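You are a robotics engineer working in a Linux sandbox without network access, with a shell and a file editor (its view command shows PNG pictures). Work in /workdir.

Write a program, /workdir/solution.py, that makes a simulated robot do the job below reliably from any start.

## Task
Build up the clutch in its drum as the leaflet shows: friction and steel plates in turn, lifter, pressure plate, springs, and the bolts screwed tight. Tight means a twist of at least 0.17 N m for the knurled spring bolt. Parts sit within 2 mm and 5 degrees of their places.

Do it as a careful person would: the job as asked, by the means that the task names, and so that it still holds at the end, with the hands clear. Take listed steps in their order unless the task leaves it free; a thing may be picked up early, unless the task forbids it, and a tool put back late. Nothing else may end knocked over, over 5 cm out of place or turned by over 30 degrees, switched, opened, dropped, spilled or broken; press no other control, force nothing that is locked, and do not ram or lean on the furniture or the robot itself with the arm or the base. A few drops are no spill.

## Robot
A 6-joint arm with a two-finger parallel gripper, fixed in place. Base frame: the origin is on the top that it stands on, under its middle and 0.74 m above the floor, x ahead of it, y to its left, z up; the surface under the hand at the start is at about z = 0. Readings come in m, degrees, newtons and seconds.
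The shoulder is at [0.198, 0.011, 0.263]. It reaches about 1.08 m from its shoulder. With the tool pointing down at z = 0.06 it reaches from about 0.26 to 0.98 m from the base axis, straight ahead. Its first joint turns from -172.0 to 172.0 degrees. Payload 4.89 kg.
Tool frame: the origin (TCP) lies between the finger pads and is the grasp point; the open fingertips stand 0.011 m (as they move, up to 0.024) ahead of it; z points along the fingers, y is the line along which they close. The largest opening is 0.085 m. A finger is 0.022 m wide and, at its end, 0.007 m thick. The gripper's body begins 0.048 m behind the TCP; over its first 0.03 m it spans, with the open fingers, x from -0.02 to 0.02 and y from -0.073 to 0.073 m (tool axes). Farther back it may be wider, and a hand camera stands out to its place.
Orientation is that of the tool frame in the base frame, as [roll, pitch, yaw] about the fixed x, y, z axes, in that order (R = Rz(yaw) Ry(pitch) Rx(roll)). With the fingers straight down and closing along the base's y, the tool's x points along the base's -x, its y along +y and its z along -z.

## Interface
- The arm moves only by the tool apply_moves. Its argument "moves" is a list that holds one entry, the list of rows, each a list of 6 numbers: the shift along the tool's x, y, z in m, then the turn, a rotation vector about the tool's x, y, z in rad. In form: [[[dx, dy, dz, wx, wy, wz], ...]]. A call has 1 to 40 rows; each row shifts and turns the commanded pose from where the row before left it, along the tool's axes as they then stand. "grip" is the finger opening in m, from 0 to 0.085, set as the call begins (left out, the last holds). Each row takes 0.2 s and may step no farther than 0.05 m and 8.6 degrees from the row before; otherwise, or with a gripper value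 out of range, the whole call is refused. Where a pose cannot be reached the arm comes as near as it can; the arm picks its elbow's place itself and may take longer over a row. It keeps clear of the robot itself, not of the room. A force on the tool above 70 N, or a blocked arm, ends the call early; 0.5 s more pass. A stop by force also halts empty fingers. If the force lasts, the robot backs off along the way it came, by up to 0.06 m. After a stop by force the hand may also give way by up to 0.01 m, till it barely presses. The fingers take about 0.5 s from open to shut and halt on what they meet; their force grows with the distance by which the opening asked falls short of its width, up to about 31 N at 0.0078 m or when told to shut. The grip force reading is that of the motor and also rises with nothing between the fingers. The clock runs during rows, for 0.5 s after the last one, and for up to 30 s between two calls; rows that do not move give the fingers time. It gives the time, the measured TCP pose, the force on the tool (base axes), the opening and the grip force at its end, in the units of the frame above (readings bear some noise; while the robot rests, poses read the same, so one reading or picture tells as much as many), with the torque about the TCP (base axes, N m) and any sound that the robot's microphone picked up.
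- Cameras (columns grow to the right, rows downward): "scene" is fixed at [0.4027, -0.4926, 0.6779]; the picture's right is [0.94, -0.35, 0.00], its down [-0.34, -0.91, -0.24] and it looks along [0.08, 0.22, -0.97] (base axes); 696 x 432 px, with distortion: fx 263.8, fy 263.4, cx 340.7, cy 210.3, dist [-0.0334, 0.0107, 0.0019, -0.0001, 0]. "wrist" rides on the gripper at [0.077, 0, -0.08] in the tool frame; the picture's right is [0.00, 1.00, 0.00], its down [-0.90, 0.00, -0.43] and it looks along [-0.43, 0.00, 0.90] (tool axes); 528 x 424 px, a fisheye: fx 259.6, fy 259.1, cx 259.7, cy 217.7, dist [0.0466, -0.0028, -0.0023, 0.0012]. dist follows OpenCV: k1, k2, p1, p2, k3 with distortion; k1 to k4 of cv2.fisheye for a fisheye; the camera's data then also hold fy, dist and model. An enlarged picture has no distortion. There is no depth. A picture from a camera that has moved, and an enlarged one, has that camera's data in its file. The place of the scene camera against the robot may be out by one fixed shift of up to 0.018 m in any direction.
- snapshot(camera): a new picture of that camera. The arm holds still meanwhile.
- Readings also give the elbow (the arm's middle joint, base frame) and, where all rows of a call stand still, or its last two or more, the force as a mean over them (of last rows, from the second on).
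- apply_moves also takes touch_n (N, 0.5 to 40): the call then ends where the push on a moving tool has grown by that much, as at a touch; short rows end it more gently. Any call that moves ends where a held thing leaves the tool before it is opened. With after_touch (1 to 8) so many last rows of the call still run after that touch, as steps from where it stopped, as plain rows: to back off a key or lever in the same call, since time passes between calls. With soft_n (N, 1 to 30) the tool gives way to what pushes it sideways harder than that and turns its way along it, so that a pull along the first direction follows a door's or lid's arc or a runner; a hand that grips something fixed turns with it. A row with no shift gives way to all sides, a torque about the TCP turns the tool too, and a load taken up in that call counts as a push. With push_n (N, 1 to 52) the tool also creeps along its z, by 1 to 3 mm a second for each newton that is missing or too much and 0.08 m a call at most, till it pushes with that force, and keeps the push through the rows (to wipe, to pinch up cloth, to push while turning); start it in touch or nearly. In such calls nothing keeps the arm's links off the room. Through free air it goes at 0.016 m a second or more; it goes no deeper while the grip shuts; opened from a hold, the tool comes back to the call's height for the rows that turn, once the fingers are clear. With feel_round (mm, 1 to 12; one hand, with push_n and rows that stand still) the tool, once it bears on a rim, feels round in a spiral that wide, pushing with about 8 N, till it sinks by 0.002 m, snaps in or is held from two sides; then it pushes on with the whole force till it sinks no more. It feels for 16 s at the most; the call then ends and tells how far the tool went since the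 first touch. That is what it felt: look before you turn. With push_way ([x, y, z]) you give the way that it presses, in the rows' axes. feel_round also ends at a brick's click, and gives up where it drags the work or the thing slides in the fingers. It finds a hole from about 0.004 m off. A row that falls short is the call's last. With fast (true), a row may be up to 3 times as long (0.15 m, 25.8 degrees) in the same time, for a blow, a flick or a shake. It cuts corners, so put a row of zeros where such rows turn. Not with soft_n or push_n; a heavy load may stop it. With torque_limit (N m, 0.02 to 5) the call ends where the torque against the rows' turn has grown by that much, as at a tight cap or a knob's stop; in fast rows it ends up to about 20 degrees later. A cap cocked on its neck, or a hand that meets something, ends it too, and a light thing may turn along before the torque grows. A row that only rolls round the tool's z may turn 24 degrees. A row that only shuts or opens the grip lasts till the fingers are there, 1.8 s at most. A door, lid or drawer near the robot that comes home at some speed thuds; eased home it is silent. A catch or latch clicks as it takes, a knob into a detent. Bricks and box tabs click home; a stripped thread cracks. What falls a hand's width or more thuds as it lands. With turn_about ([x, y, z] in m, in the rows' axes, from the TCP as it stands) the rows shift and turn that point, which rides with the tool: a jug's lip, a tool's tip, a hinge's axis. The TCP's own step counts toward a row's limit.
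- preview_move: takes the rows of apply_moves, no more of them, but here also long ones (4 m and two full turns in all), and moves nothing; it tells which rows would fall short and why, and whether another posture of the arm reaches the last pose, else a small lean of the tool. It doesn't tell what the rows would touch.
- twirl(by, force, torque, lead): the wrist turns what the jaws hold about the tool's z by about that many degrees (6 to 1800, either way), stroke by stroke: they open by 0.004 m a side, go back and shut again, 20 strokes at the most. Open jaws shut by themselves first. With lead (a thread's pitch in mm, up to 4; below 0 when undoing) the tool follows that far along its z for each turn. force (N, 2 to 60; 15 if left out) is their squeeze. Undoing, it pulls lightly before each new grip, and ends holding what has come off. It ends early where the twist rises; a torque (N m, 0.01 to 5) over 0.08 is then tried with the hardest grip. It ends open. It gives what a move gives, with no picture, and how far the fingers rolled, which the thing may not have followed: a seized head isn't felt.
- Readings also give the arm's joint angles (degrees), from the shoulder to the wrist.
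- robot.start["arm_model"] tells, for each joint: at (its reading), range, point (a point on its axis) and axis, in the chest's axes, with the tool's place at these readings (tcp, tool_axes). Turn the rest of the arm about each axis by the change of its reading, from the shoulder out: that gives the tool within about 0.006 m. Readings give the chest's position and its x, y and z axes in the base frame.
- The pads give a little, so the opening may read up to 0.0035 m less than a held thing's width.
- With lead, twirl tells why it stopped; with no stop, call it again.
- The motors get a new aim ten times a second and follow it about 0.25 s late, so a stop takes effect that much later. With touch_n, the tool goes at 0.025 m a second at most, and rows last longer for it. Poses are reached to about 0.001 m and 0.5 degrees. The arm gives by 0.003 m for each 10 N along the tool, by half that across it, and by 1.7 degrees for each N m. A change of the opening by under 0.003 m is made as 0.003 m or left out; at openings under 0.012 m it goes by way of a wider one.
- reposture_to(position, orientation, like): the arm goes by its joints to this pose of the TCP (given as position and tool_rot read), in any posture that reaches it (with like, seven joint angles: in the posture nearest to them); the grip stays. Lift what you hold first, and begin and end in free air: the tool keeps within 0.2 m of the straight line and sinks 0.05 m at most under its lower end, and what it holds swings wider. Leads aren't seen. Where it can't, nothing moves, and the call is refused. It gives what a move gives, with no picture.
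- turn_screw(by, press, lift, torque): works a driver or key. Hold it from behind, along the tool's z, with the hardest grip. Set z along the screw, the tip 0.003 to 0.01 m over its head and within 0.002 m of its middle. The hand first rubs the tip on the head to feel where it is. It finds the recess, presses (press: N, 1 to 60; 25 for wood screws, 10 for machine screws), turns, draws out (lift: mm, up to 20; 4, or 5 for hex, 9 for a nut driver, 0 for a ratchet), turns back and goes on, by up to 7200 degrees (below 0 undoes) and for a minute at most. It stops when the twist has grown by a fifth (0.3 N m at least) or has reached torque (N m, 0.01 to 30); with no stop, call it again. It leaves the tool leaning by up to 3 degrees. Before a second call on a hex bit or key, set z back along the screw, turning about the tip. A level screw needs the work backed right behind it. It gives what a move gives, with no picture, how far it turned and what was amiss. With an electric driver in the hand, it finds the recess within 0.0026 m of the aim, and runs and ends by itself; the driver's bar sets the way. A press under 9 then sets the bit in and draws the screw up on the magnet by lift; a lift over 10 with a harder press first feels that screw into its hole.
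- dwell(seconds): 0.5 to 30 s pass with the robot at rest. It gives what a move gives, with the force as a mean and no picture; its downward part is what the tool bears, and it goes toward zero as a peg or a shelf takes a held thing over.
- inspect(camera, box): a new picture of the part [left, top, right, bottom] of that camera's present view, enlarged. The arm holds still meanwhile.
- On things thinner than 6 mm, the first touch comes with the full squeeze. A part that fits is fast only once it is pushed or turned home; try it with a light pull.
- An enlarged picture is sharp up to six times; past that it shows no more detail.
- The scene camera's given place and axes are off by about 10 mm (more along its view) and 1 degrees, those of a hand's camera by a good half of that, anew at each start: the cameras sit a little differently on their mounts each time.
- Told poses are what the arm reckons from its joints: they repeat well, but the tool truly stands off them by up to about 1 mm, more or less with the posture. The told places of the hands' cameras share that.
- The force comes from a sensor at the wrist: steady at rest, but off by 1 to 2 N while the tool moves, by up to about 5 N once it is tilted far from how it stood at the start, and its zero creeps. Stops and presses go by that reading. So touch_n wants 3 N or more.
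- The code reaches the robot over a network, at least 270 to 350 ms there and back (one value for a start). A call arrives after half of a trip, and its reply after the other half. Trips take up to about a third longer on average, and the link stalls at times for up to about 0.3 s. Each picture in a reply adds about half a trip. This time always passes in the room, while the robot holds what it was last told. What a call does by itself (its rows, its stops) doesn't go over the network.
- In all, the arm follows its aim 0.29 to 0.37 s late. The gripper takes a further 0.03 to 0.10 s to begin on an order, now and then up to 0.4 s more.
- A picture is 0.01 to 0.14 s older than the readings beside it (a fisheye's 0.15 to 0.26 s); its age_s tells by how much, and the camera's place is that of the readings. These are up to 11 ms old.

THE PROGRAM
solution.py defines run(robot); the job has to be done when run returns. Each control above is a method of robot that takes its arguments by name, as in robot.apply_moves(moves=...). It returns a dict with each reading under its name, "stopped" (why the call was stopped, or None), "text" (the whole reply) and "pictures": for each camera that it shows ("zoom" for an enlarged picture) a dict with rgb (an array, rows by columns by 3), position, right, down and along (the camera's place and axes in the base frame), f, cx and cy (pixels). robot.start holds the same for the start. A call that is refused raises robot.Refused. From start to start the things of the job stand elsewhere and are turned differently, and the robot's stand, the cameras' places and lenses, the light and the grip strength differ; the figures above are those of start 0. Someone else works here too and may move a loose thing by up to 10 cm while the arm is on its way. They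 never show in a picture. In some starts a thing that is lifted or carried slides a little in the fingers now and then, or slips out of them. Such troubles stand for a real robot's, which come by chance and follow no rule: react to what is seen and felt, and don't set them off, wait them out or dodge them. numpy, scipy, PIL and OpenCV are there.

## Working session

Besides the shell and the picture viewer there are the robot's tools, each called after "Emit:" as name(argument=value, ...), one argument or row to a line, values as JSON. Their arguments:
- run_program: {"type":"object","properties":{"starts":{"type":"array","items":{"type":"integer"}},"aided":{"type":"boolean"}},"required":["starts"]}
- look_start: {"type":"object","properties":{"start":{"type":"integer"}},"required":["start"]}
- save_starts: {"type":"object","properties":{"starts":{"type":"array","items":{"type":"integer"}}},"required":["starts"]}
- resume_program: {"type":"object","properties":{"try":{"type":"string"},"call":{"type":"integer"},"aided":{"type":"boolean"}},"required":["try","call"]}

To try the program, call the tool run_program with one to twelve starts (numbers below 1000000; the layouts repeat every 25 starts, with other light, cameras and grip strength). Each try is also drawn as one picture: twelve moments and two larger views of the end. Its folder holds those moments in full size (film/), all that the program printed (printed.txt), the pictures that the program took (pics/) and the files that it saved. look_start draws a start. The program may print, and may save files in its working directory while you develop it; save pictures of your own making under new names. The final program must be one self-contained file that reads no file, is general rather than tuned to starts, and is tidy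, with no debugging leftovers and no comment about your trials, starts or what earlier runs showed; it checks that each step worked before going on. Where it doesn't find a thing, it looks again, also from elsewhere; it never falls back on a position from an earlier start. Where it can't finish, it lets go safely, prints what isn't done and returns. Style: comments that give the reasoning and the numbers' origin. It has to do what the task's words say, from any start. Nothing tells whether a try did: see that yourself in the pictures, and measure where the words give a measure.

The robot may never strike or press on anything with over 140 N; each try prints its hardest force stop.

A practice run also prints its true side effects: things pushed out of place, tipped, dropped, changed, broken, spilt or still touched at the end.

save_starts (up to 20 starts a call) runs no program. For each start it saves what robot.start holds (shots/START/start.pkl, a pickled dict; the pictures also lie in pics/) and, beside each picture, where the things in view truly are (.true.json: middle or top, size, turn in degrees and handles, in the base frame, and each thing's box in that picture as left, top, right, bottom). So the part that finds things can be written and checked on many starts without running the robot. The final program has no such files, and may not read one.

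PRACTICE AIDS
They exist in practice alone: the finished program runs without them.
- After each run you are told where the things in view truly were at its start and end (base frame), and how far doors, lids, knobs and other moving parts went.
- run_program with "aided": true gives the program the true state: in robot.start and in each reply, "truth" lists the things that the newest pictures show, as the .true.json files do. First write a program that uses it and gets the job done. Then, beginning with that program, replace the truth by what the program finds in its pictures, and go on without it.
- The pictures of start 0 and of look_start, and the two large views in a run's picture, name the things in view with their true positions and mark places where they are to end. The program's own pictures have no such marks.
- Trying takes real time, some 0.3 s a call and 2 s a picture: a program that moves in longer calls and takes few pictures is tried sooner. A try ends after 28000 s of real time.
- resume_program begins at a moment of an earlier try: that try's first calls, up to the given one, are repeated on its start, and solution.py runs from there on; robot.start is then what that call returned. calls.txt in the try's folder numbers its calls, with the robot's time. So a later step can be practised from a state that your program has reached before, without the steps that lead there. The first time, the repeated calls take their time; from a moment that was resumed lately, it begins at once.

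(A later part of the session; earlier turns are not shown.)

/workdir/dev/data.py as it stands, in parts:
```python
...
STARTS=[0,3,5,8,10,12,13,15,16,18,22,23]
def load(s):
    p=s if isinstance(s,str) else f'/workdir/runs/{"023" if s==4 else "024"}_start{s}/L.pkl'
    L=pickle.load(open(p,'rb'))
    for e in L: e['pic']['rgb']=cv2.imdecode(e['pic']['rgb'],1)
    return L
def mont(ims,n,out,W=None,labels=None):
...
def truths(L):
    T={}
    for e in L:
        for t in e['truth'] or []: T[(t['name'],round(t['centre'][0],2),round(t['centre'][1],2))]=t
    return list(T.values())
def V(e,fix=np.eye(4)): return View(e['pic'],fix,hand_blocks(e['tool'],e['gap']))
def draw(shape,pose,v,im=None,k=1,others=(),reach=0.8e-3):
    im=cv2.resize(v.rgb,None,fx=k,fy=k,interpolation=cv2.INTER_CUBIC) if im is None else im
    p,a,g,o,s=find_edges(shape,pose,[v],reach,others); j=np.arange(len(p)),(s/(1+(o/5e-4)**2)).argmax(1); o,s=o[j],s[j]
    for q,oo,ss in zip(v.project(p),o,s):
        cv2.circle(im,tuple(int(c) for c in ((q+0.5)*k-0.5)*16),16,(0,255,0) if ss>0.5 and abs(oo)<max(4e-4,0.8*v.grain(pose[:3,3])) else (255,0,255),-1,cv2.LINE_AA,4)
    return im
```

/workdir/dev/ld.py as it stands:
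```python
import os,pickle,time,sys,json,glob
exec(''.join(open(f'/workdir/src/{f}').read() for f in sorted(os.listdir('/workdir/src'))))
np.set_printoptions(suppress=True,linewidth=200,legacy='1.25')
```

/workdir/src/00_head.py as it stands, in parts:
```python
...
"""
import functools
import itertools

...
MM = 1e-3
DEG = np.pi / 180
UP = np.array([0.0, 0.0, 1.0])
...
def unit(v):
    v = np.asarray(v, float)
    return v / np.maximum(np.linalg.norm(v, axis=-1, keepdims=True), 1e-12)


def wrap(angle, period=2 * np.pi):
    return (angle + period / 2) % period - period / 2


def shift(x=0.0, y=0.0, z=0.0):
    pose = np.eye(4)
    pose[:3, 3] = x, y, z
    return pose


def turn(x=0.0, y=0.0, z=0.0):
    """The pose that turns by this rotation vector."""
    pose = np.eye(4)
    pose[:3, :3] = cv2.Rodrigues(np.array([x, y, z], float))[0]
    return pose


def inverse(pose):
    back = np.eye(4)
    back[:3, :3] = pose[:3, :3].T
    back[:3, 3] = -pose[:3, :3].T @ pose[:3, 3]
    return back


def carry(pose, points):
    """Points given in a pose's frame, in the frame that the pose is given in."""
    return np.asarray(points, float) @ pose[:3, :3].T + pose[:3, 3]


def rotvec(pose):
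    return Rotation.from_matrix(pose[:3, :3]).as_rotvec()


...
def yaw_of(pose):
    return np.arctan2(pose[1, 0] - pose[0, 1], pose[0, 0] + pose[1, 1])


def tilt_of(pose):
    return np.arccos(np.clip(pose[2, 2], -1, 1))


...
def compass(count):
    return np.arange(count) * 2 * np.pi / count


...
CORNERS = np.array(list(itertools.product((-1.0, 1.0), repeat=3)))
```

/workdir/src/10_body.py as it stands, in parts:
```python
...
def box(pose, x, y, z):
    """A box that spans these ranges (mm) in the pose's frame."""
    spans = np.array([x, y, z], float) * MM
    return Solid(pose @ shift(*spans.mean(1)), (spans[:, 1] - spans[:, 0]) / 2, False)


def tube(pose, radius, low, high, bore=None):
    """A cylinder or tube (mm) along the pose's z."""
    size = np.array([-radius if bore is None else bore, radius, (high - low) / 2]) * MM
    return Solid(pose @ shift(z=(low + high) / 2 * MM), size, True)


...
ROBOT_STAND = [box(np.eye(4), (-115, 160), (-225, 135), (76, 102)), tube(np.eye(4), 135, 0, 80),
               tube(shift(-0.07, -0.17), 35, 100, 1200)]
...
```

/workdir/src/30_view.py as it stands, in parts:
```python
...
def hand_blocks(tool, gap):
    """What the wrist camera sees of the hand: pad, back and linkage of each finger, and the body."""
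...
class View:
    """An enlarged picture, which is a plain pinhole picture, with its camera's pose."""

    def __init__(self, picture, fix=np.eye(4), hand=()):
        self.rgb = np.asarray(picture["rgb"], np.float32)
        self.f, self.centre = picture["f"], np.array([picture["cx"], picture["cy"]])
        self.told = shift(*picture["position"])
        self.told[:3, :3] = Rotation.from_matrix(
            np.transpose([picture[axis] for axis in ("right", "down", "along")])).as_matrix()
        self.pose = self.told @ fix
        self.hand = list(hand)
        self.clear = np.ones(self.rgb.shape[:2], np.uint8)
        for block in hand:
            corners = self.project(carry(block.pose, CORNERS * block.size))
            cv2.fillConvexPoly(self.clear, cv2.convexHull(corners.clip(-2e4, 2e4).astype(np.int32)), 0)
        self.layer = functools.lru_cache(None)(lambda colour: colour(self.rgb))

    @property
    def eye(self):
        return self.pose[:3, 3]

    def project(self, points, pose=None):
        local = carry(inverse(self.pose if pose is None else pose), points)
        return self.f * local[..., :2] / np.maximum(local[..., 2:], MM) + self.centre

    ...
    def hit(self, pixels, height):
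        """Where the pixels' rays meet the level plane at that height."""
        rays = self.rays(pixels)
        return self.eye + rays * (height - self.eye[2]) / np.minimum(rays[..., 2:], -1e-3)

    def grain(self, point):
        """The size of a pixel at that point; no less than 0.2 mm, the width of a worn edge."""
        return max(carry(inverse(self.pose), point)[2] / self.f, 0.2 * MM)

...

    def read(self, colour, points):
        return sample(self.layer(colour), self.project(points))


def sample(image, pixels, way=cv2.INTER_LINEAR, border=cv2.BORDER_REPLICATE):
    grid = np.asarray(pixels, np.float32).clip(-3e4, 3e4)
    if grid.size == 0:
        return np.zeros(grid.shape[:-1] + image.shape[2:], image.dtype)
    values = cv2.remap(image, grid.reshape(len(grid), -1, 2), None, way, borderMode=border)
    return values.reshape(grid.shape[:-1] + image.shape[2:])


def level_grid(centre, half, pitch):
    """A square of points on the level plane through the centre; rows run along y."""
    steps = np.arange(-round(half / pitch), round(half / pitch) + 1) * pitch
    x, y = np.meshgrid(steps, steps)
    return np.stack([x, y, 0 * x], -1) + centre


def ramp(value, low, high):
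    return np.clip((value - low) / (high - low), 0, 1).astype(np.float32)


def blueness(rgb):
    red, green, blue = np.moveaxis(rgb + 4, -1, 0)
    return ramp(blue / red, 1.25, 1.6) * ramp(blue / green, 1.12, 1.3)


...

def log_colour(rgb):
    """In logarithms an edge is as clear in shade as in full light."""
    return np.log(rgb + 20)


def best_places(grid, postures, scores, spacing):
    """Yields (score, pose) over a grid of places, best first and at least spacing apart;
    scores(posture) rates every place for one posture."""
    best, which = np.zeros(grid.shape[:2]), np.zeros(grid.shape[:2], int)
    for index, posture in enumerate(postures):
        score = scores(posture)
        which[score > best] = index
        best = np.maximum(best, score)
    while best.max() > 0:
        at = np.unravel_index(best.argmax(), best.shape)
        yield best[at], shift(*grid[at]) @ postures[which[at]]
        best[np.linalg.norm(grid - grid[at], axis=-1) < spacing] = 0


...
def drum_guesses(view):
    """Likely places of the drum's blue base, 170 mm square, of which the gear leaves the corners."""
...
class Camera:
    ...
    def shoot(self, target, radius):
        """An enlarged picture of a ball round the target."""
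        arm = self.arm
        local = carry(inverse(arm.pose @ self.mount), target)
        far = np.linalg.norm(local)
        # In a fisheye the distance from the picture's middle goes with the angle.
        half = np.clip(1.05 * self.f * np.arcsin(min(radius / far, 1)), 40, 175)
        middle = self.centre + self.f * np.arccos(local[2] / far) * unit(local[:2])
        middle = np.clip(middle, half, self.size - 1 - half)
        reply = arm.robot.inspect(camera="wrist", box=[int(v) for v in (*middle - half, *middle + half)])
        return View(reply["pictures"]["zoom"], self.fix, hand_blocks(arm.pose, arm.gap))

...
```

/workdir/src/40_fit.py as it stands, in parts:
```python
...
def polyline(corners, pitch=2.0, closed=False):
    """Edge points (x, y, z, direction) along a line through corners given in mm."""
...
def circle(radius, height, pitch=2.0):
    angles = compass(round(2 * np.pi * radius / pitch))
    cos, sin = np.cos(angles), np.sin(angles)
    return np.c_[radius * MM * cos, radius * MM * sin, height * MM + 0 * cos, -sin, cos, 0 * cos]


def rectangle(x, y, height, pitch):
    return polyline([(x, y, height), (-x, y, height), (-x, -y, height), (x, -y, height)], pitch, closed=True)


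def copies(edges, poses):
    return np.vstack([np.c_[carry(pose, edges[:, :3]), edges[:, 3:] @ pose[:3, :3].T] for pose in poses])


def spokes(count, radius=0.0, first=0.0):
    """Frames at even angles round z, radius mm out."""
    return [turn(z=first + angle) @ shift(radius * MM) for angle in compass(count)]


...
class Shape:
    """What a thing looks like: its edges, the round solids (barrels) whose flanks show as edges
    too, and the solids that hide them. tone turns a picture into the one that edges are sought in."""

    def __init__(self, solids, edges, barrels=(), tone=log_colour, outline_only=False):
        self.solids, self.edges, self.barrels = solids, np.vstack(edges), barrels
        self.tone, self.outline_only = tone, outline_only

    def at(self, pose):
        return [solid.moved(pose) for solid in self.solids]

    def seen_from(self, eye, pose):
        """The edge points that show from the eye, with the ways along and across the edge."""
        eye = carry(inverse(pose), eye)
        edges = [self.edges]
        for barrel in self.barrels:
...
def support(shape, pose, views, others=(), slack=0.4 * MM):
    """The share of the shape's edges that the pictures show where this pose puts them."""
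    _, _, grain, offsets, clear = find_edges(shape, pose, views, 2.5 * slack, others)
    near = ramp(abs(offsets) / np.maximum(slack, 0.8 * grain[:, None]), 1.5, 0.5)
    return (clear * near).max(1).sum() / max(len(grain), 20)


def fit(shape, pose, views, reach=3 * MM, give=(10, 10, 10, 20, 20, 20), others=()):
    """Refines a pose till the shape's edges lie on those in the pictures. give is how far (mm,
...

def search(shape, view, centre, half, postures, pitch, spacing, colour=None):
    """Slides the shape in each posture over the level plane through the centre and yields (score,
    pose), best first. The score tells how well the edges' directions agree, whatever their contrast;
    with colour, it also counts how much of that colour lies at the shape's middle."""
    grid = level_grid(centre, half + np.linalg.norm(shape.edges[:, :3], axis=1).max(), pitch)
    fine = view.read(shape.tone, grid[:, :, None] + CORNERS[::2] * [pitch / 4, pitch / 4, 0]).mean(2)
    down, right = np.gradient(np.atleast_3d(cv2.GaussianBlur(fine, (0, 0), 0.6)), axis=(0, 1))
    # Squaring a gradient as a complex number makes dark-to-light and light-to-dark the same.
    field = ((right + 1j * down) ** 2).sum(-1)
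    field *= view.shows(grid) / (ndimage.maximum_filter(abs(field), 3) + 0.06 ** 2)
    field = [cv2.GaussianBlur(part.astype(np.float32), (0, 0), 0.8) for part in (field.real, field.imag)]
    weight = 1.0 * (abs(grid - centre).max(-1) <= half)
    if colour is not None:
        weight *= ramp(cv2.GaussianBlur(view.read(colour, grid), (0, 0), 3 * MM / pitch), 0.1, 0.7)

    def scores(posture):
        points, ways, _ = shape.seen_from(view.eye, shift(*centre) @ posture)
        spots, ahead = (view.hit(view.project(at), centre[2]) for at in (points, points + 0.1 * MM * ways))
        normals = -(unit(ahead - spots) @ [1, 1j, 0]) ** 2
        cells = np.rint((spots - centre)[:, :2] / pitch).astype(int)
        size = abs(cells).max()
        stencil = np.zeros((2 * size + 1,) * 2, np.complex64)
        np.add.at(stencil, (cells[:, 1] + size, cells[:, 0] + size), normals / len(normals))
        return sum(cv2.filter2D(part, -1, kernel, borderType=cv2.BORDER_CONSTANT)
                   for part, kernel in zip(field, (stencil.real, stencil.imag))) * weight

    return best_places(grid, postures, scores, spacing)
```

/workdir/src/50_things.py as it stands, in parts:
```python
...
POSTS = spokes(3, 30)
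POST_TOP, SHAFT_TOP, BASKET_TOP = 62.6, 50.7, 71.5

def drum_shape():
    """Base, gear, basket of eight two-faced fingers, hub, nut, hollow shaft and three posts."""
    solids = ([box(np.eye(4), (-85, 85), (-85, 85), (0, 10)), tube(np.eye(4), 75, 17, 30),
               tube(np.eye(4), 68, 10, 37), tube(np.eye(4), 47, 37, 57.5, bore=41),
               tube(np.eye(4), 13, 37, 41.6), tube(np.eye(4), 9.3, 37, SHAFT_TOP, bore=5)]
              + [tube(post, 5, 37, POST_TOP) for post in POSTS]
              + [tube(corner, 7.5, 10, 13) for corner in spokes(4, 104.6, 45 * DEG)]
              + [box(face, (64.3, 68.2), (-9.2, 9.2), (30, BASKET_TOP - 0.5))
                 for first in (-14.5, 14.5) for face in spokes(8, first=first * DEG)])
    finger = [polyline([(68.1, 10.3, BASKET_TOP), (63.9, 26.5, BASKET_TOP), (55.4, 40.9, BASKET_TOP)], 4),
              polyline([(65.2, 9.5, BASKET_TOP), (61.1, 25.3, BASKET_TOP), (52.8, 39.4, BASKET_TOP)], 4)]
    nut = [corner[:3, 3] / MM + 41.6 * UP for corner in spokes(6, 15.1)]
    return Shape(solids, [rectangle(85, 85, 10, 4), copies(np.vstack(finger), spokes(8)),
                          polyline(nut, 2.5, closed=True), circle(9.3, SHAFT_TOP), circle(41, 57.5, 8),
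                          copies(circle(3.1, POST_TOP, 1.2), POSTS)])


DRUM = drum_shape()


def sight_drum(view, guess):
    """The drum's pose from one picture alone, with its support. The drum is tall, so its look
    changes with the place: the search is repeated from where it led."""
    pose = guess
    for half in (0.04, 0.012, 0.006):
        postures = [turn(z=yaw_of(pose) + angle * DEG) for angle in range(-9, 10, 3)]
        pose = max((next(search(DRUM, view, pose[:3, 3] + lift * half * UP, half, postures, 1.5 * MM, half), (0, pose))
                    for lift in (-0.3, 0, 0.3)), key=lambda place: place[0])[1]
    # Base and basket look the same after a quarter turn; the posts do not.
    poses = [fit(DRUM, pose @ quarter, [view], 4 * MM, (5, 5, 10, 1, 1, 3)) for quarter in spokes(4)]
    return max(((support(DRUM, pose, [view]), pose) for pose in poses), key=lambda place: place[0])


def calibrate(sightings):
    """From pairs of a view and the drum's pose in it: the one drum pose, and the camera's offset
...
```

```bash
cd /workdir && python3 - <<'E'
p='/workdir/src/50_things.py'; s=open(p).read()
s=s.replace("62.6, 50.7, 71.5","63.0, 51.1, 71.6").replace("(-85, 85), (0, 10))","(-85, 85), (0, 8))").replace("68, 10, 37","68, 8, 37").replace("47, 37, 57.5, bore=41","47, 37, 57, bore=42.7").replace("41.6","43.7").replace("15.1","15.2").replace("7.5, 10, 13","7.5, 8, 13").replace("rectangle(85, 85, 10, 4)","rectangle(85, 85, 7.6, 4)").replace("circle(41, 57.5, 8)","circle(42.7, 57, 8)").replace("circle(3.1, POST_TOP","circle(2.95, POST_TOP")
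open(p,'w').write(s)
p='/workdir/src/30_view.py'; s=open(p).read()
s=s.replace('''def log_colour(rgb):
    """In logarithms an edge is as clear in shade as in full light."""
    return np.log(rgb + 20)''','''def even_tone(rgb):
    """The square root makes an edge nearly as clear in shade as in full light."""
    return np.sqrt(rgb + 6) / 4.5''')
open(p,'w').write(s)
E
sed -i 's/log_colour/even_tone/' src/40_fit.py
cat > dev/calall.py <<'E'
exec(open('/workdir/dev/data.py').read())
CAL={}
for s in STARTS+[4]:
    L=load(s); sc,D=next(drum_guesses(View(L[0]['pic']))); t=time.time(); S=[]; su=[]
    for e in L:
        if e['tag']=='drumfar': v=V(e); a,P=sight_drum(v,D); S.append((v,P)); su.append(a)
    D,fix=calibrate(S); f0=fix; D0=D
    for e in L:
        if e['tag']=='drum': v=V(e,fix); P=fit(DRUM,D,[v],4*MM,(5,5,5,1,1,1)); S.append((v,P)); su.append(support(DRUM,P,[v]))
    D,fix=calibrate(S); CAL[s]=(D,fix)
    d=np.array([((fit(DRUM,D,[V(e,fix)],2*MM,(3,3,3,.2,.2,.3))-D)[:3,3]/MM) for e in L if e['tag'] in('drum','drumfar')])
    g=np.concatenate([sample(v.rgb,v.project(carry(P,circle(22,37)[:,:3]))) for v,P in S[:4]]); g=np.median(g/g.mean(1,keepdims=True),0)
    print(s,round(min(su),2),(f0[:3,3]/MM).round(1),(fix[:3,3]/MM).round(1),(rotvec(fix)/DEG).round(2),(D[:3,3]/MM).round(1),round(yaw_of(D)/DEG,2),d.std(0).round(2),g.round(2))
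pickle.dump(CAL,open('dev/cal.pkl','wb'))
E
python3 dev/calall.py
cat > /tmp/a.py <<'E'
exec(open('/workdir/dev/data.py').read())
CAL=pickle.load(open('dev/cal.pkl','rb')); ims=[]
def raw(rgb): return rgb
L=load(0); D,fix=CAL[0]
for t in truths(L):
    if 'mat' in t['name'] or 'stand' in t['name'] or 'leaf' in t['name'] or 'pressure' in t['name']: print(t['name'],t['centre'],t['size'],t['yaw'])
ims.append(V(L[13],fix).read(raw,level_grid(np.array([0.835,-0.255,0.01]),0.24,0.8*MM)))
ims.append(V(L[21],fix).read(raw,level_grid(np.array([0.3,-0.379,0.016]),0.09,0.3*MM)))
ims.append(V(L[19],fix).read(raw,level_grid(np.array([0.108,-0.376,0.016]),0.075,0.25*MM)))
ims.append(V(L[35],fix).read(raw,level_grid(np.array(L[35]['tag'][1]),0.09,0.3*MM)))
ims.append(cv2.resize(L[20]['pic']['rgb'],(601,601))); ims.append(cv2.resize(L[28]['pic']['rgb'],(601,601)))
mont(ims,3,'/tmp/a.png')
E
python3 /tmp/a.py
```

```text
0 0.86 [ 2.2 -3.1 -0.2] [ 3.6 -2.5 -0. ] [ 0.36 -0.64  0.18] [ 499.7 -259.3   -0.3] -90.26 [0.12 0.12 0.19] [1.   1.02 0.98]
3 0.87 [-0.9 -1.4 -4.4] [-0.7 -0.3 -4.3] [-0.04  0.02 -0.58] [309.7 449.6  -0.1] 0.08 [0.09 0.13 0.2 ] [1.03 1.02 0.96]
5 0.89 [ 3.9 -5.2 -9.6] [ 2.8 -4.4 -9.9] [ 0.49  0.96 -0.27] [260.2 500.1   0.1] 0.21 [0.12 0.13 0.21] [1.02 1.02 0.97]
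8 0.89 [5.8 1.3 3.7] [5.8 1.1 3.7] [-0.2  -0.33 -0.22] [309.6 350.9  -0.3] -0.16 [0.09 0.15 0.28] [1.03 1.01 0.97]
10 0.91 [-3.1 -1.7 -7.2] [-2.9 -1.9 -7.3] [0.13 0.02 0.57] [ 311.5 -450.6    0. ] -0.09 [0.14 0.25 0.14] [0.98 1.   1.01]
12 0.9 [-4.5 -6.2 -4.7] [-3.1 -6.4 -4.6] [-0.45 -0.25  0.16] [ 607.9 -169.3   -0.1] 45.38 [0.13 0.1  0.09] [0.96 1.03 1.  ]
13 0.9 [ 2.9  5.3 -2.6] [ 2.9  5.1 -3. ] [-0.45  0.14  0.09] [309.7  50.6   0.2] -0.18 [0.14 0.12 0.25] [0.97 1.01 1.02]
15 0.9 [ 5.  -1.  11.6] [ 5.4 -0.6 11.8] [-0.1   0.04  0.04] [ 572.4 -134.3    0. ] 45.2 [0.11 0.13 0.23] [0.97 1.03 1.  ]
16 0.9 [-3.   3.3 -3.7] [-3.1  3.7 -4.4] [-0.06 -0.21 -0.7 ] [ 599.4 -261.2    0.4] -90.19 [0.13 0.13 0.21] [1.   1.01 0.99]
18 0.85 [-5.5  2.1  0.9] [-5.7  2.   1. ] [-0.04  0.06  0.27] [310.7 450.9  -0.1] -0.17 [0.18 0.06 0.21] [0.99 1.01 1.  ]
22 0.9 [ -0.7   1.4 -15. ] [ -0.5   1.5 -14.8] [-0.15 -0.04  0.05] [ 310.2 -449.9   -0.2] 0.03 [0.07 0.16 0.08] [0.99 1.02 0.99]
23 0.83 [ 0.5 -2.3  4.2] [-0.2 -2.4  4. ] [-0.36  0.63  0.16] [ 550.4 -310.3    0.3] -89.8 [0.07 0.07 0.15] [0.99 1.01 1.  ]
4 0.91 [ 4.3 -1.2 -2.9] [ 4.5 -1.6 -3. ] [-0.06 -0.26  0.5 ] [ 573.6 -133.2   -0.1] 44.82 [0.08 0.12 0.19] [0.92 1.01 1.07]
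pressure plate [0.108, -0.376, 0.016] [0.123, 0.123, 0.032] -176.0
leaflet [0.516, -0.577, 0.133] [0.42, 0.193, 0.265] 180.0
ribbed drip mat [0.3, -0.379, 0.007] [0.165, 0.157, 0.014] 180.0
small parts stand [0.242, -0.185, 0.015] [0.24, 0.1, 0.03] -177.0
ribbed drip mat [0.834, -0.255, 0.007] [0.335, 0.325, 0.014] -168.0
```

View /tmp/a.png

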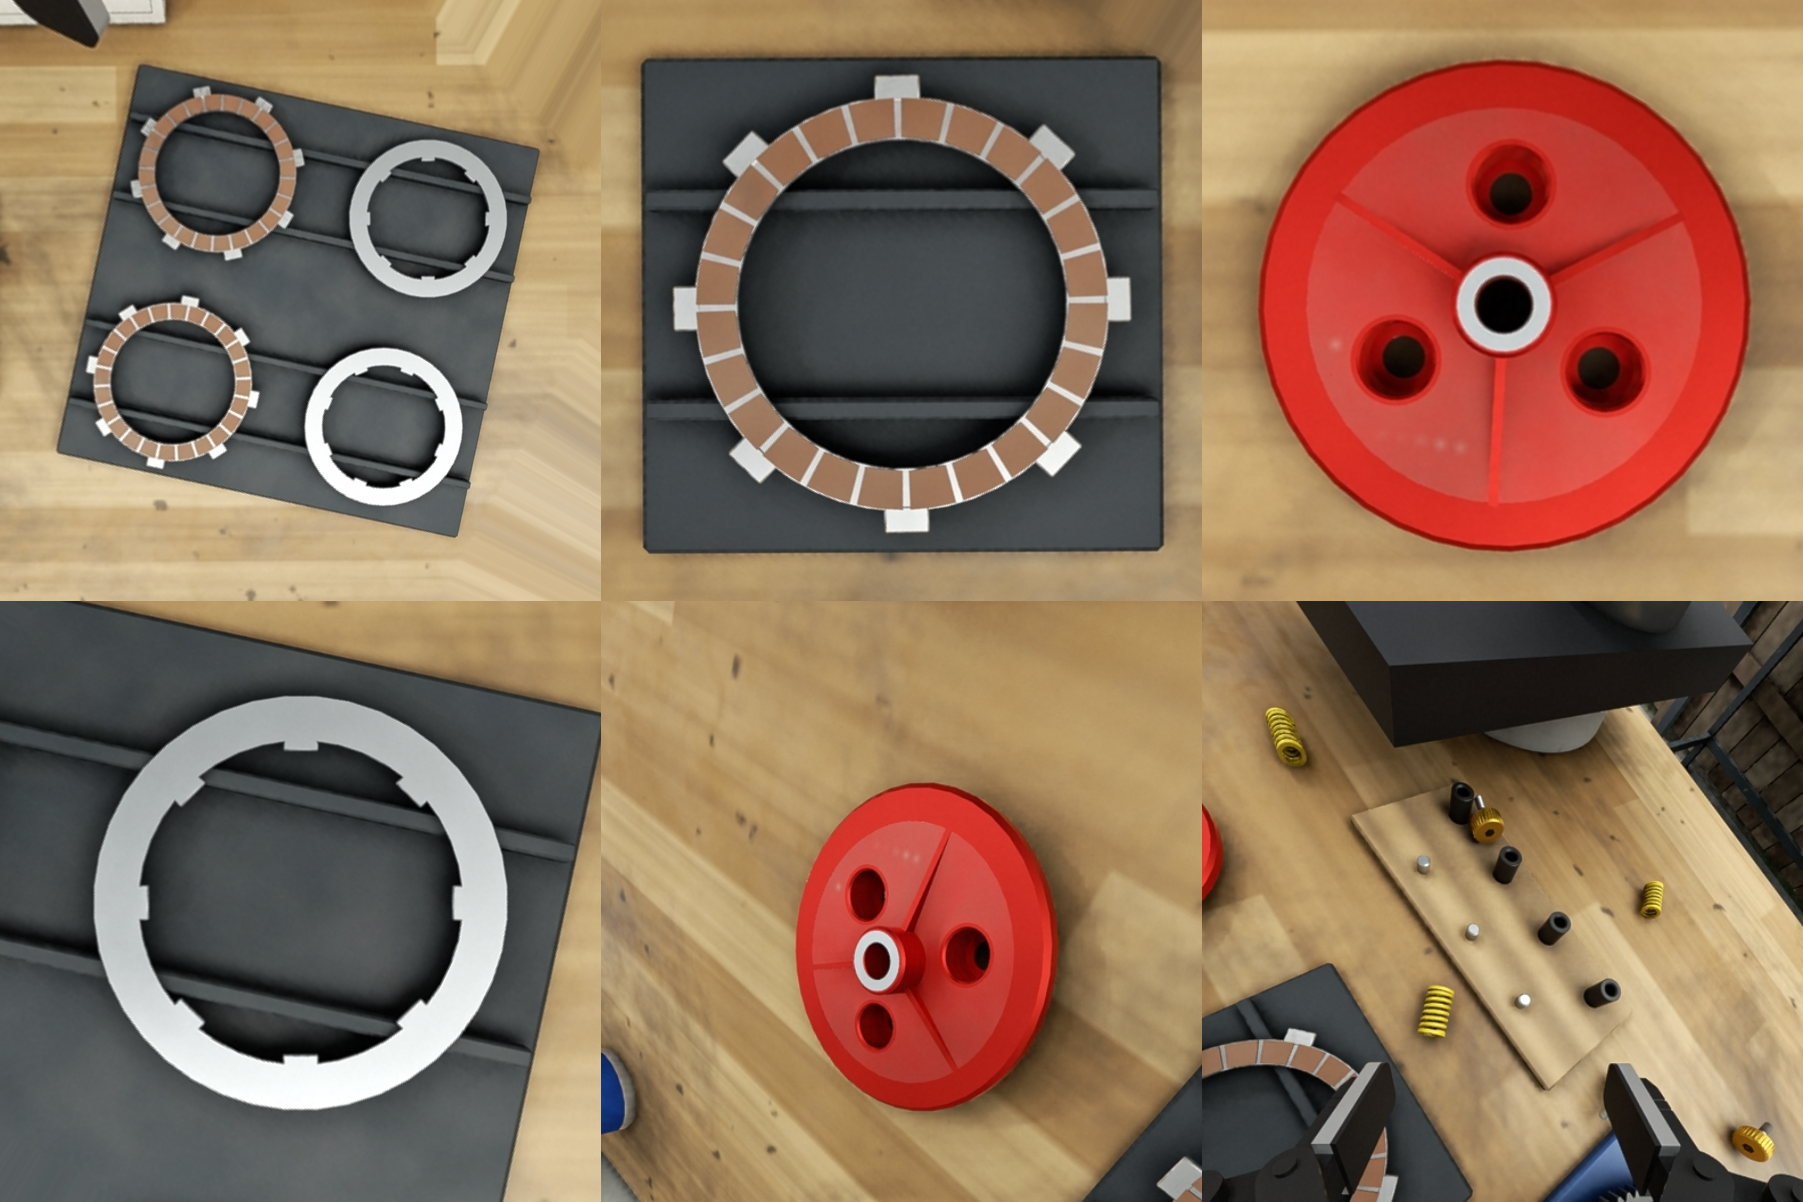

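```bash
cd /workdir && cat >> dev/data.py <<'E'
def wire(solids,v,im=None,col=(0,255,0)):
    im=v.rgb.copy() if im is None else im
    for so in solids:
        if so.is_tube:
            E=[(np.array([np.cos(a)*so.size[1],np.sin(a)*so.size[1],z]),np.array([np.cos(a+.27)*so.size[1],np.sin(a+.27)*so.size[1],z])) for a in compass(24) for z in(-so.size[2],so.size[2])]
        else: E=[(a*so.size,b*so.size) for a in CORNERS for b in CORNERS if abs(a-b).sum()==2]
        for a,b in E:
            P=carry(so.pose,np.linspace(a,b,30)); P=P[carry(inverse(v.pose),P)[:,2]>0.02]
            if len(P)>1: cv2.polylines(im,[v.project(P).clip(-1e4,1e4).astype(np.int32)],False,col,1)
    return im
CAL=pickle.load(open('/workdir/dev/cal.pkl','rb'))
def raw(rgb): return rgb
E
cat > /tmp/a.py <<'E'
exec(open('/workdir/dev/data.py').read())
ims=[]
for s,i in ((0,28),(13,1),(13,3),(13,0),(5,0),(3,0)):
    L=load(s); D,fix=CAL[s]; v=V(L[i],fix) if i else View(L[0]['pic']); ims.append(wire(ROBOT_STAND,v,np.sqrt(v.rgb)*16))
mont(ims,3,'/tmp/a.png',600)
E
python3 /tmp/a.py
```

```text
(no output)
```

View /tmp/a.png

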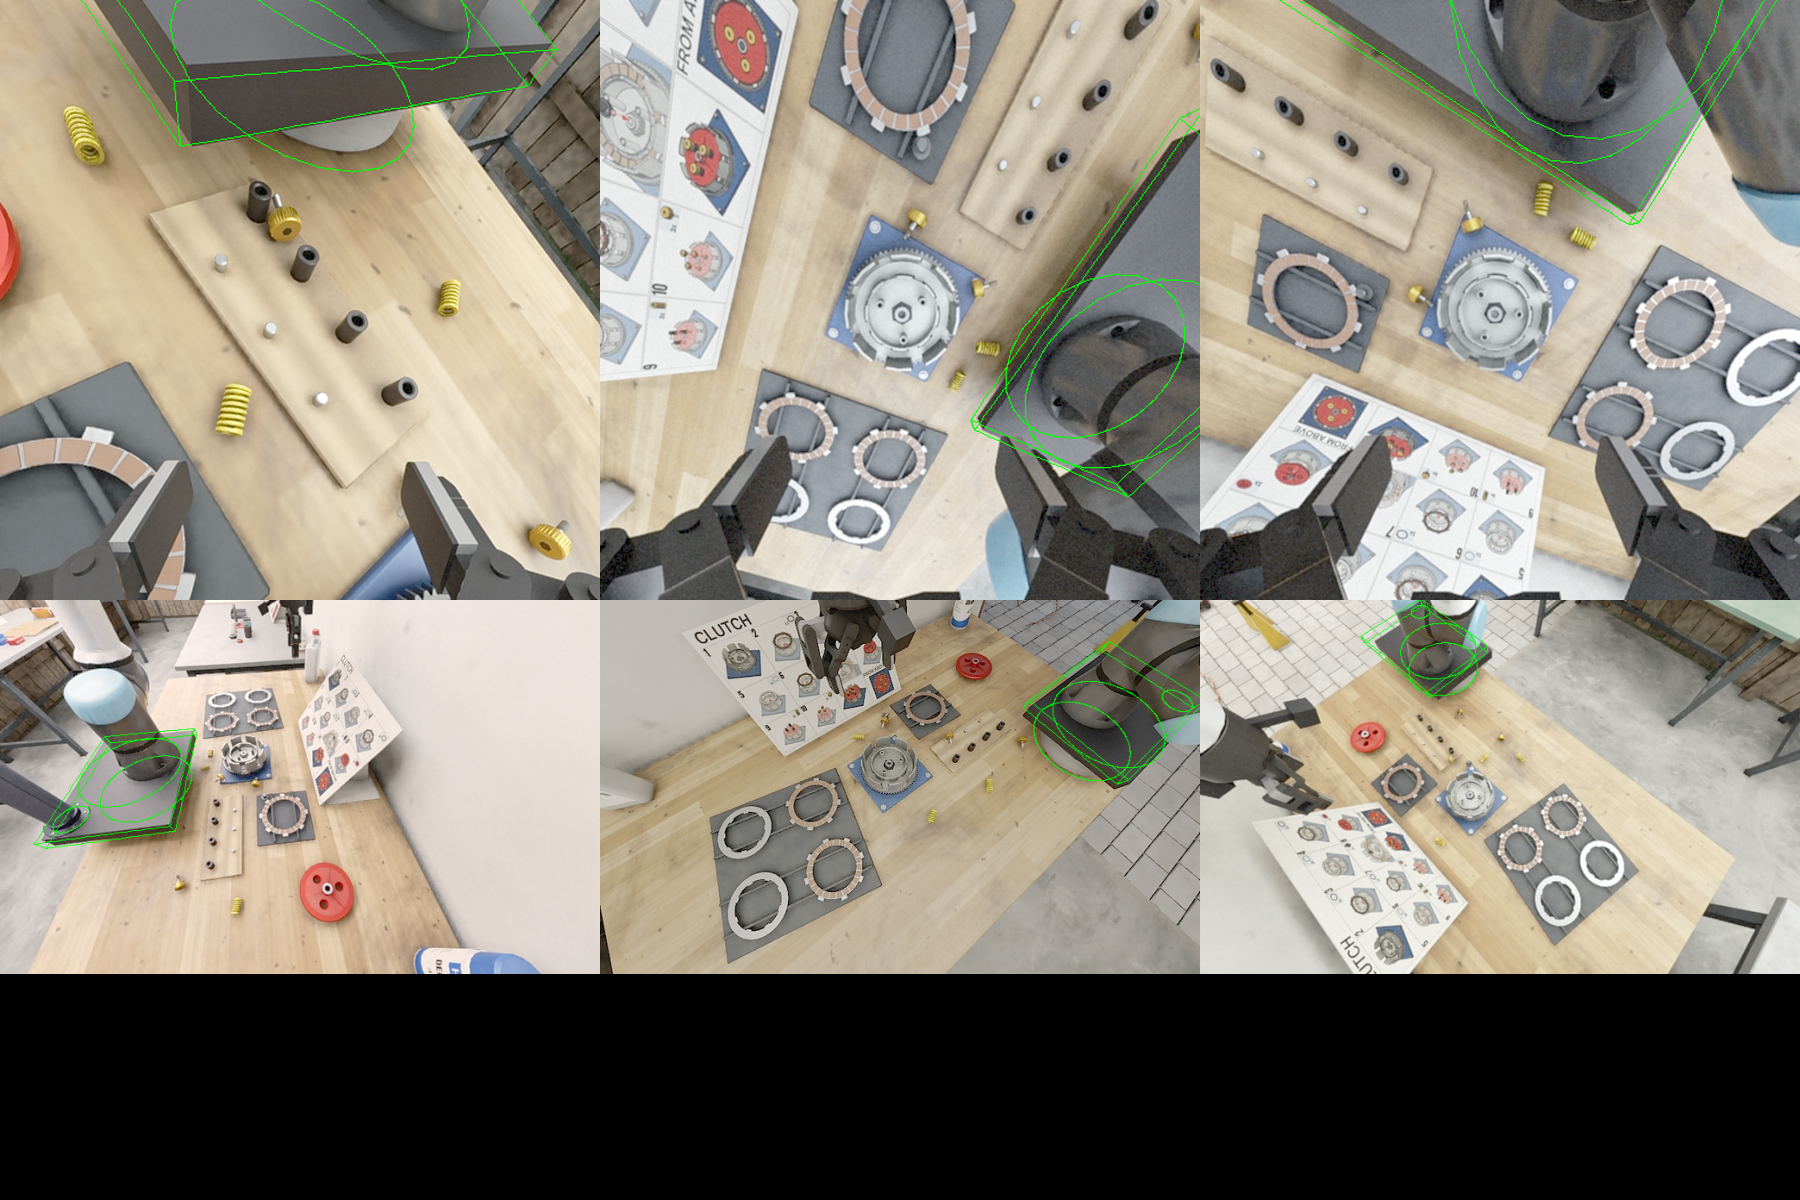

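```bash
cd /workdir && python3 - <<'E'
p='/workdir/src/30_view.py'; s=open(p).read()
s=s.replace("def __init__(self, picture, fix=np.eye(4), hand=()):","def __init__(self, picture, fix=np.eye(4), hand=(), target=(0, 0, 0)):")
s=s.replace("        self.hand = list(hand)\n","        self.hand, self.target = list(hand), target\n")
s=s.replace("        self.layer = functools.lru_cache(None)(lambda colour: colour(self.rgb))\n","        self.layers = {}\n")
s=s.replace("""    def read(self, colour, points):
        return sample(self.layer(colour), self.project(points))
""","""    def read(self, layer, points):
        \"\"\"What the picture made by layer(view) shows at these points.\"\"\"
        if layer not in self.layers:
            self.layers[layer] = layer(self)
        return sample(self.layers[layer], self.project(points))
""")
s=s.replace("hand_blocks(arm.pose, arm.gap))","hand_blocks(arm.pose, arm.gap), target)")
i=s.index('def blueness'); j=s.index('def best_places')
s=s[:i]+'''# Colours are told by ratios, which hold in any brightness. Typical values (R, G, B): wood 165, 140,
# 100; the drum's base 35, 57, 95; the linings 170, 115, 85. A small offset calms the grain in the dark.

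def channels(view, offset=6):
    return np.moveaxis(view.rgb + offset, -1, 0)


def blueness(view):
    red, green, blue = channels(view)
    return ramp(blue / red, 1.25, 1.6) * ramp(blue / green, 1.12, 1.3)


def woodness(view):
    red, green, blue = channels(view)
    return ramp(red / blue, 1.16, 1.28) * ramp(green / blue, 1.08, 1.16) * ramp(red / green, 1.7, 1.45)


def brownness(view):
    red, green, blue = channels(view)
    return ramp(red / green, 1.18, 1.3) * ramp(red / green, 2.0, 1.7) * ramp(red * blue / green ** 2, 0.98, 1.08)


def redness(view):
    red, green, blue = channels(view)
    return ramp(red / np.maximum(green, blue), 1.7, 2.1)


def greyness(view):
    red, _, blue = channels(view)
    return ramp(red / blue, 1.35, 1.2) * ramp(blue / red, 1.6, 1.35)


def darkness(view):
    \"\"\"Dark grey: the mats, the lifter and the stand's sockets.\"\"\"
    return greyness(view) * ramp(view.rgb.mean(-1), 135, 100)


def paleness(view):
    return greyness(view) * ramp(view.rgb.mean(-1), 80, 115)


def yellowness(view):
    \"\"\"Springs and bolt heads, with the 3 mm gaps between a spring's coils closed.\"\"\"
    red, green, blue = channels(view, 12)
    size = 2 * round(2 * MM / view.grain(view.target)) + 1
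    return cv2.morphologyEx(ramp(np.minimum(red, green) / blue, 1.8, 2.6), cv2.MORPH_CLOSE,
                            cv2.getStructuringElement(cv2.MORPH_ELLIPSE, (size, size)))


def even_tone(view):
    \"\"\"The square root makes an edge nearly as clear in shade as in full light.\"\"\"
    return np.sqrt(view.rgb + 6) / 4.5


def brass_tone(view):
    \"\"\"Lets the outline of a bolt's head count for more than its knurling.\"\"\"
    return np.dstack([0.7 * even_tone(view), yellowness(view)])


'''+s[j:]
open(p,'w').write(s)
p='/workdir/src/00_head.py'; s=open(p).read(); s=s.replace("import functools\n",""); open(p,'w').write(s)
p='/workdir/src/40_fit.py'; s=open(p).read()
s=s.replace('''def search(shape, view, centre, half, postures, pitch, spacing, colour=None):
    """Slides the shape in each posture over the level plane through the centre and yields (score,
    pose), best first. The score tells how well the edges' directions agree, whatever their contrast;
    with colour, it also counts how much of that colour lies at the shape's middle."""
''','''def slider(shape, view, centre, half, pitch):
    """Makes a function that slides the shape, in given postures, over the level plane through the
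    centre, and yields (score, pose), best first. The score tells how well the edges' directions
    agree, whatever their contrast, and whether the shape's colour is where it should be."""
''')
s=s.replace('''    if colour is not None:
        weight *= ramp(cv2.GaussianBlur(view.read(colour, grid), (0, 0), 3 * MM / pitch), 0.1, 0.7)
''','''    if shape.paint is not None:
        colour, inner, outer = shape.paint
        radius = np.linalg.norm(level_grid(np.zeros(3), outer * MM, pitch), axis=-1) / MM
        ring = ((radius >= inner) & (radius <= outer)).astype(np.float32)
        weight *= ramp(cv2.filter2D(view.read(colour, grid), -1, ring / ring.sum()), 0.15, 0.6)
''')
s=s.replace("    return best_places(grid, postures, scores, spacing)\n","    return lambda postures: best_places(grid, postures, scores, 0.025)\n")
s=s.replace('''    too, and the solids that hide them. tone turns a picture into the one that edges are sought in."""

    def __init__(self, solids, edges, barrels=(), tone=even_tone, outline_only=False):
        self.solids, self.edges, self.barrels = solids, np.vstack(edges), barrels
        self.tone, self.outline_only = tone, outline_only
''','''    too, and the solids that hide them. paint is a colour and the radii (mm) between which it shows;
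    tone makes the picture that edges are sought in."""

    def __init__(self, solids, edges, barrels=(), paint=None, tone=even_tone, outline_only=False):
        self.solids, self.edges, self.barrels = solids, np.vstack(edges), barrels
        self.paint, self.tone, self.outline_only = paint, tone, outline_only
''')
s+='''

def locate(shape, postures, views, centre, half, pitch):
    """The best pose near the centre, from two views, as (support, pose). In each posture the best
    places in the two pictures are joined up by crossing their rays."""
    sliders = [slider(shape, view, centre, half, pitch) for view in views]
    eyes = np.array([view.eye for view in views])
    guesses = []
    for posture in postures:
        places = [next(slide([posture]), (0, shift(*centre))) for slide in sliders]
        rays = unit([pose[:3, 3] for _, pose in places] - eyes)
        off_ray = np.eye(3) - rays[:, :, None] * rays[:, None]
        point = np.linalg.lstsq(np.vstack(off_ray), (off_ray @ eyes[..., None]).ravel(), rcond=None)[0]
        miss = np.linalg.norm(off_ray[0] @ (point - eyes[0]))
        guesses.append((places[0][0] * places[1][0] / (1 + (miss / (3 * MM)) ** 2), shift(*point) @ posture))
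    poses = [fit(shape, pose, views) for _, pose in sorted(guesses, key=lambda guess: -guess[0])[:5]]
    return max(((support(shape, pose, views), pose) for pose in poses), key=lambda place: place[0])
'''
open(p,'w').write(s)
p='/workdir/src/50_things.py'; s=open(p).read()
s=s.replace("next(search(DRUM, view, pose[:3, 3] + lift * half * UP, half, postures, 1.5 * MM, half), (0, pose))","next(slider(DRUM, view, pose[:3, 3] + lift * half * UP, half, 1.5 * MM)(postures), (0, pose))")
s=s.replace("DRUM = drum_shape()\n",'''def friction_shape():
    """A ring with 24 linings and 8 tabs. Its frame, like the steel plate's, lies in its middle."""
    tab = polyline([(62, -6.5, 1), (68.5, -6.5, 1), (68.5, 6.5, 1), (62, 6.5, 1)])
    groove = np.vstack([polyline([(50, y, 1.75), (61, y, 1.75)], 5) for y in (-1, 1)])
    return Shape([tube(np.eye(4), 62, -1.75, 1.75, bore=48.5)]
                 + [box(spoke, (61, 68.5), (-6.5, 6.5), (-1, 1)) for spoke in spokes(8)],
                 [circle(48.8, 1.75, 4), circle(61.8, 1.75, 4), copies(tab, spokes(8)), copies(groove, spokes(24))],
                 paint=(brownness, 50, 61))


def steel_shape():
    """A ring with 8 teeth inside."""
    tooth = polyline([(48.2, -5.2, 1), (45.5, -5.2, 1), (45.5, 5.2, 1), (48.2, 5.2, 1)], 1)
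    bore = circle(48.5, 1, 4)
    between_teeth = abs(wrap(np.arctan2(bore[:, 1], bore[:, 0]), 45 * DEG)) > 7 * DEG
    return Shape([tube(np.eye(4), 62, -1, 1, bore=48.5)]
                 + [box(spoke, (45.5, 49), (-5.2, 5.2), (-1, 1)) for spoke in spokes(8)],
                 [circle(62, 1, 4), bore[between_teeth], copies(tooth, spokes(8))], paint=(paleness, 50, 61))


def pressure_shape():
    """A disc that stands on three cups, with three ribs and a boss that holds a white bearing.
    Its frame lies in the disc's upper face, with a cup on its x."""
    disc, boss = tube(np.eye(4), 61.5, -6, 0), tube(np.eye(4), 12.3, 0, 16)
    rib = np.vstack([polyline([(20, y, 6.5), (44, y, 1.5)], 4) for y in (-1.2, 1.2)])
    return Shape([disc, boss] + [tube(cup, 11, -16.4, -6) for cup in POSTS],
                 [circle(61.5, -1, 4), circle(61.5, -6, 4), circle(6.8, 16, 1.2), circle(10.8, 16, 1.5),
                  copies(circle(9.7, 0, 1.5), POSTS), copies(rib, spokes(3, first=np.pi))],
                 paint=(redness, 42, 58))


def turned_shape(sections, **looks):
    """A stack of cylinders (radius, low, high)."""
    barrels = [tube(np.eye(4), *section) for section in sections]
    rims = [circle(radius, end, 1.4) for radius, *ends in sections for end in ends]
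    return Shape(barrels, rims, barrels, **looks)


DRUM = drum_shape()
FRICTION_SHAPE, STEEL_SHAPE, PRESSURE_SHAPE = friction_shape(), steel_shape(), pressure_shape()
LIFTER_SHAPE = turned_shape([(4.25, -12, -2), (10.5, -2, 2), (5.9, 2, 15)], paint=(darkness, 0, 6))
SPRING_SHAPE = turned_shape([(8.25, -15, 15)], paint=(yellowness, 0, 8), tone=yellowness, outline_only=True)
BOLT_SHAPE = turned_shape([(3, -27, -6), (12, -6, 6)], paint=(yellowness, 0, 8), tone=brass_tone)


def any_way(most=180):
    """Postures with the z axis all round, 15 degrees apart, up to that far from upright."""
    return [turn(z=heading) @ turn(y=tilt * DEG) for tilt in range(0, most + 1, 15)
            for heading in compass(max(1, round(24 * np.sin(tilt * DEG))))]
''')
open(p,'w').write(s)
p='/workdir/dev/data.py'; s=open(p).read()
s=s.replace("def V(e,fix=np.eye(4)): return View(e['pic'],fix,hand_blocks(e['tool'],e['gap']))","""def V(e,fix=np.eye(4)):
    v=View(e['pic'],fix,hand_blocks(e['tool'],e['gap'])); v.target=v.hit([264,264],0.01); return v""").replace("def raw(rgb): return rgb","def raw(v): return v.rgb")
open(p,'w').write(s)
E
cat > dev/locall.py <<'E'
exec(open('/workdir/dev/data.py').read())
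K={'fri':(FRICTION_SHAPE,[turn(z=a) for a in compass(120)[:15]],1.2*MM),'ste':(STEEL_SHAPE,[turn(z=a) for a in compass(120)[:15]],1.0*MM),'pre':(PRESSURE_SHAPE,[turn(z=a) for a in compass(72)[:24]],1.2*MM),
 'lif':(LIFTER_SHAPE,any_way(),0.8*MM),'spr':(SPRING_SHAPE,any_way(90),0.8*MM),'bol':(BOLT_SHAPE,any_way(),0.8*MM)}
def key(n): return 'bol' if 'bolt' in n else n.replace('clutch ','')[:3]
rng=np.random.default_rng(1); OUT=[]
for s in STARTS+[4]:
    L=load(s); D,fix=CAL[s]; T=truths(L)
    for i,(e,f) in enumerate(zip(L,L[1:])):
        if isinstance(e['tag'],str) or e['tag']!=f['tag'] or key(e['tag'][0]) not in sys.argv[1:]: continue
        k=key(e['tag'][0]); c=np.array(e['tag'][1]); vs=[V(e,fix),V(f,fix)]; sh,po,pitch=K[k]; t0=time.time()
        su,P=locate(sh,po,vs,c+rng.normal(size=3)*0.004,0.025,pitch); t=min(T,key=lambda t:np.linalg.norm(t['centre']-c))
        cen=carry(P,[0,0,{'bol':-0.0105,'lif':0.0015}.get(k,0)]); alt={'spr':'bol','bol':'spr'}.get(k)
        so=locate(K[alt][0],K[alt][1],vs,c,0.025,pitch)[0] if alt and os.environ.get('ALT') else 0
        OUT.append(dict(s=s,i=i,k=k,P=P,su=su,so=so,err=(cen-c)/MM,tilt=tilt_of(P)/DEG,t=t,dt=time.time()-t0))
for k in sys.argv[1:]:
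    O=[o for o in OUT if o['k']==k]; pickle.dump(O,open(f'dev/loc_{k}.pkl','wb')); E=np.array([o['err'] for o in O])
    print(k,len(O),'support',np.percentile([o['su'] for o in O],[0,10,50,100]).round(2),'alt',np.percentile([o['so'] for o in O],[50,100]).round(2),'err',np.median(E,0).round(2),E.std(0).round(2),'t',round(np.mean([o['dt'] for o in O]),1))
    for o in O:
        dt=min(abs(o['tilt']-o['t']['tilt']),abs(180-o['tilt']-o['t']['tilt']) if k=='spr' else 999)
        if abs(o['err']).max()>1.8 or dt>2.5 or o['su']<0.55: print('  ',o['s'],o['i'],round(o['su'],2),o['err'].round(1),round(o['tilt']),o['t']['tilt'])
E
python3 dev/locall.py fri ste pre lif & ALT=1 python3 dev/locall.py spr bol; wait
```

```text
fri 39 support [0.24 0.65 0.8  0.89] alt [0. 0.] err [-0.04  0.31 -0.75] [0.93 1.08 0.73] t 0.5
   15 35 0.43 [0.  0.2 2. ] 5 0
   15 39 0.48 [-0.8  0.6 -3.2] 3 0
   23 39 0.24 [-4.7  5.1  1. ] 2 0
ste 26 support [0.85 0.87 0.94 0.99] alt [0. 0.] err [-0.03  0.23 -0.53] [0.47 0.52 0.32] t 0.5
pre 12 support [0.66 0.67 0.71 0.79] alt [0. 0.] err [0.19 0.06 1.29] [0.66 0.81 0.5 ] t 0.5
   3 15 0.68 [-1.3  0.   2.3] 1 0
   5 16 0.71 [-0.   0.1  1.9] 1 0
   16 17 0.74 [-0.5 -1.   2.1] 2 0
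   18 15 0.68 [1.  0.9 1.8] 2 0
lif 13 support [0.73 0.75 0.76 0.86] alt [0. 0.] err [ 0.2   0.16 -0.59] [0.55 0.98 0.69] t 1.1
   0 29 0.76 [ 0.1  2.1 -1. ] 109 111
   5 20 0.79 [-0.3  0.9 -0.6] 108 111
   10 35 0.8 [ 1.5 -0.7  0.4] 4 0
   15 19 0.86 [0.4 0.5 0.8] 5 0
   4 33 0.76 [ 0.3  0.2 -0.9] 5 0
spr 39 support [0.59 0.68 0.82 0.9 ] alt [0.47 0.6 ] err [-0.11  0.13 -0.22] [0.5  0.58 0.39] t 1.9
   4 17 0.69 [ 0.9  1.2 -1.2] 87 90
bol 37 support [0.48 0.67 0.73 0.84] alt [0.33 0.43] err [-0.06 -0.   -0.95] [0.7  0.79 2.09] t 1.9
   0 25 0.72 [-0.   0.6 -0.8] 93 90
   0 39 0.48 [ -1.8  -3.4 -13.3] 28 90
   5 28 0.73 [-0.4 -0.2 -2.1] 93 94
   10 19 0.71 [-0.4 -1.6 -3.2] 91 90
   12 17 0.72 [-0.   0.1 -1. ] 86 90
   12 19 0.68 [-0.3  0.3 -0.7] 87 90
   12 25 0.71 [-0.6  0.1 -1.8] 91 90
   15 29 0.84 [-0.7  0.  -2.1] 180 180
   22 17 0.67 [-0.5 -0.3 -1.7] 87 90
   4 25 0.8 [ 1.1  1.5 -2.6] 89 90
```

```bash
cd /workdir && cat > dev/showloc.py <<'E'
exec(open('/workdir/dev/data.py').read())
SH={'fri':FRICTION_SHAPE,'ste':STEEL_SHAPE,'pre':PRESSURE_SHAPE,'lif':LIFTER_SHAPE,'spr':SPRING_SHAPE,'bol':BOLT_SHAPE}
ims=[];lab=[]
for a in sys.argv[1:]:
    k,s,i=a.split(':'); s,i=int(s),int(i); L=load(s); o=[o for o in pickle.load(open(f'dev/loc_{k}.pkl','rb')) if (o['s'],o['i'])==(s,i)][0]
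    for j in (0,1):
        v=V(L[i+j],CAL[s][1]); h=int((0.08 if k in('fri','ste','pre') else 0.027)*v.f/np.linalg.norm(v.eye-o['P'][:3,3])*2); c=(v.project(np.array(o['t']['centre']))*2).astype(int).clip(h,max(h,1056-h))
        ims.append(draw(SH[k],o['P'],v,k=2)[c[1]-h:c[1]+h,c[0]-h:c[0]+h]); lab.append(a)
mont(ims,4,'/tmp/a.png',460,lab)
E
python3 dev/showloc.py fri:23:39 fri:15:35 bol:0:39 bol:10:19 lif:15:19 pre:16:17 lif:0:29 spr:4:17
```

```text
(no output)
```

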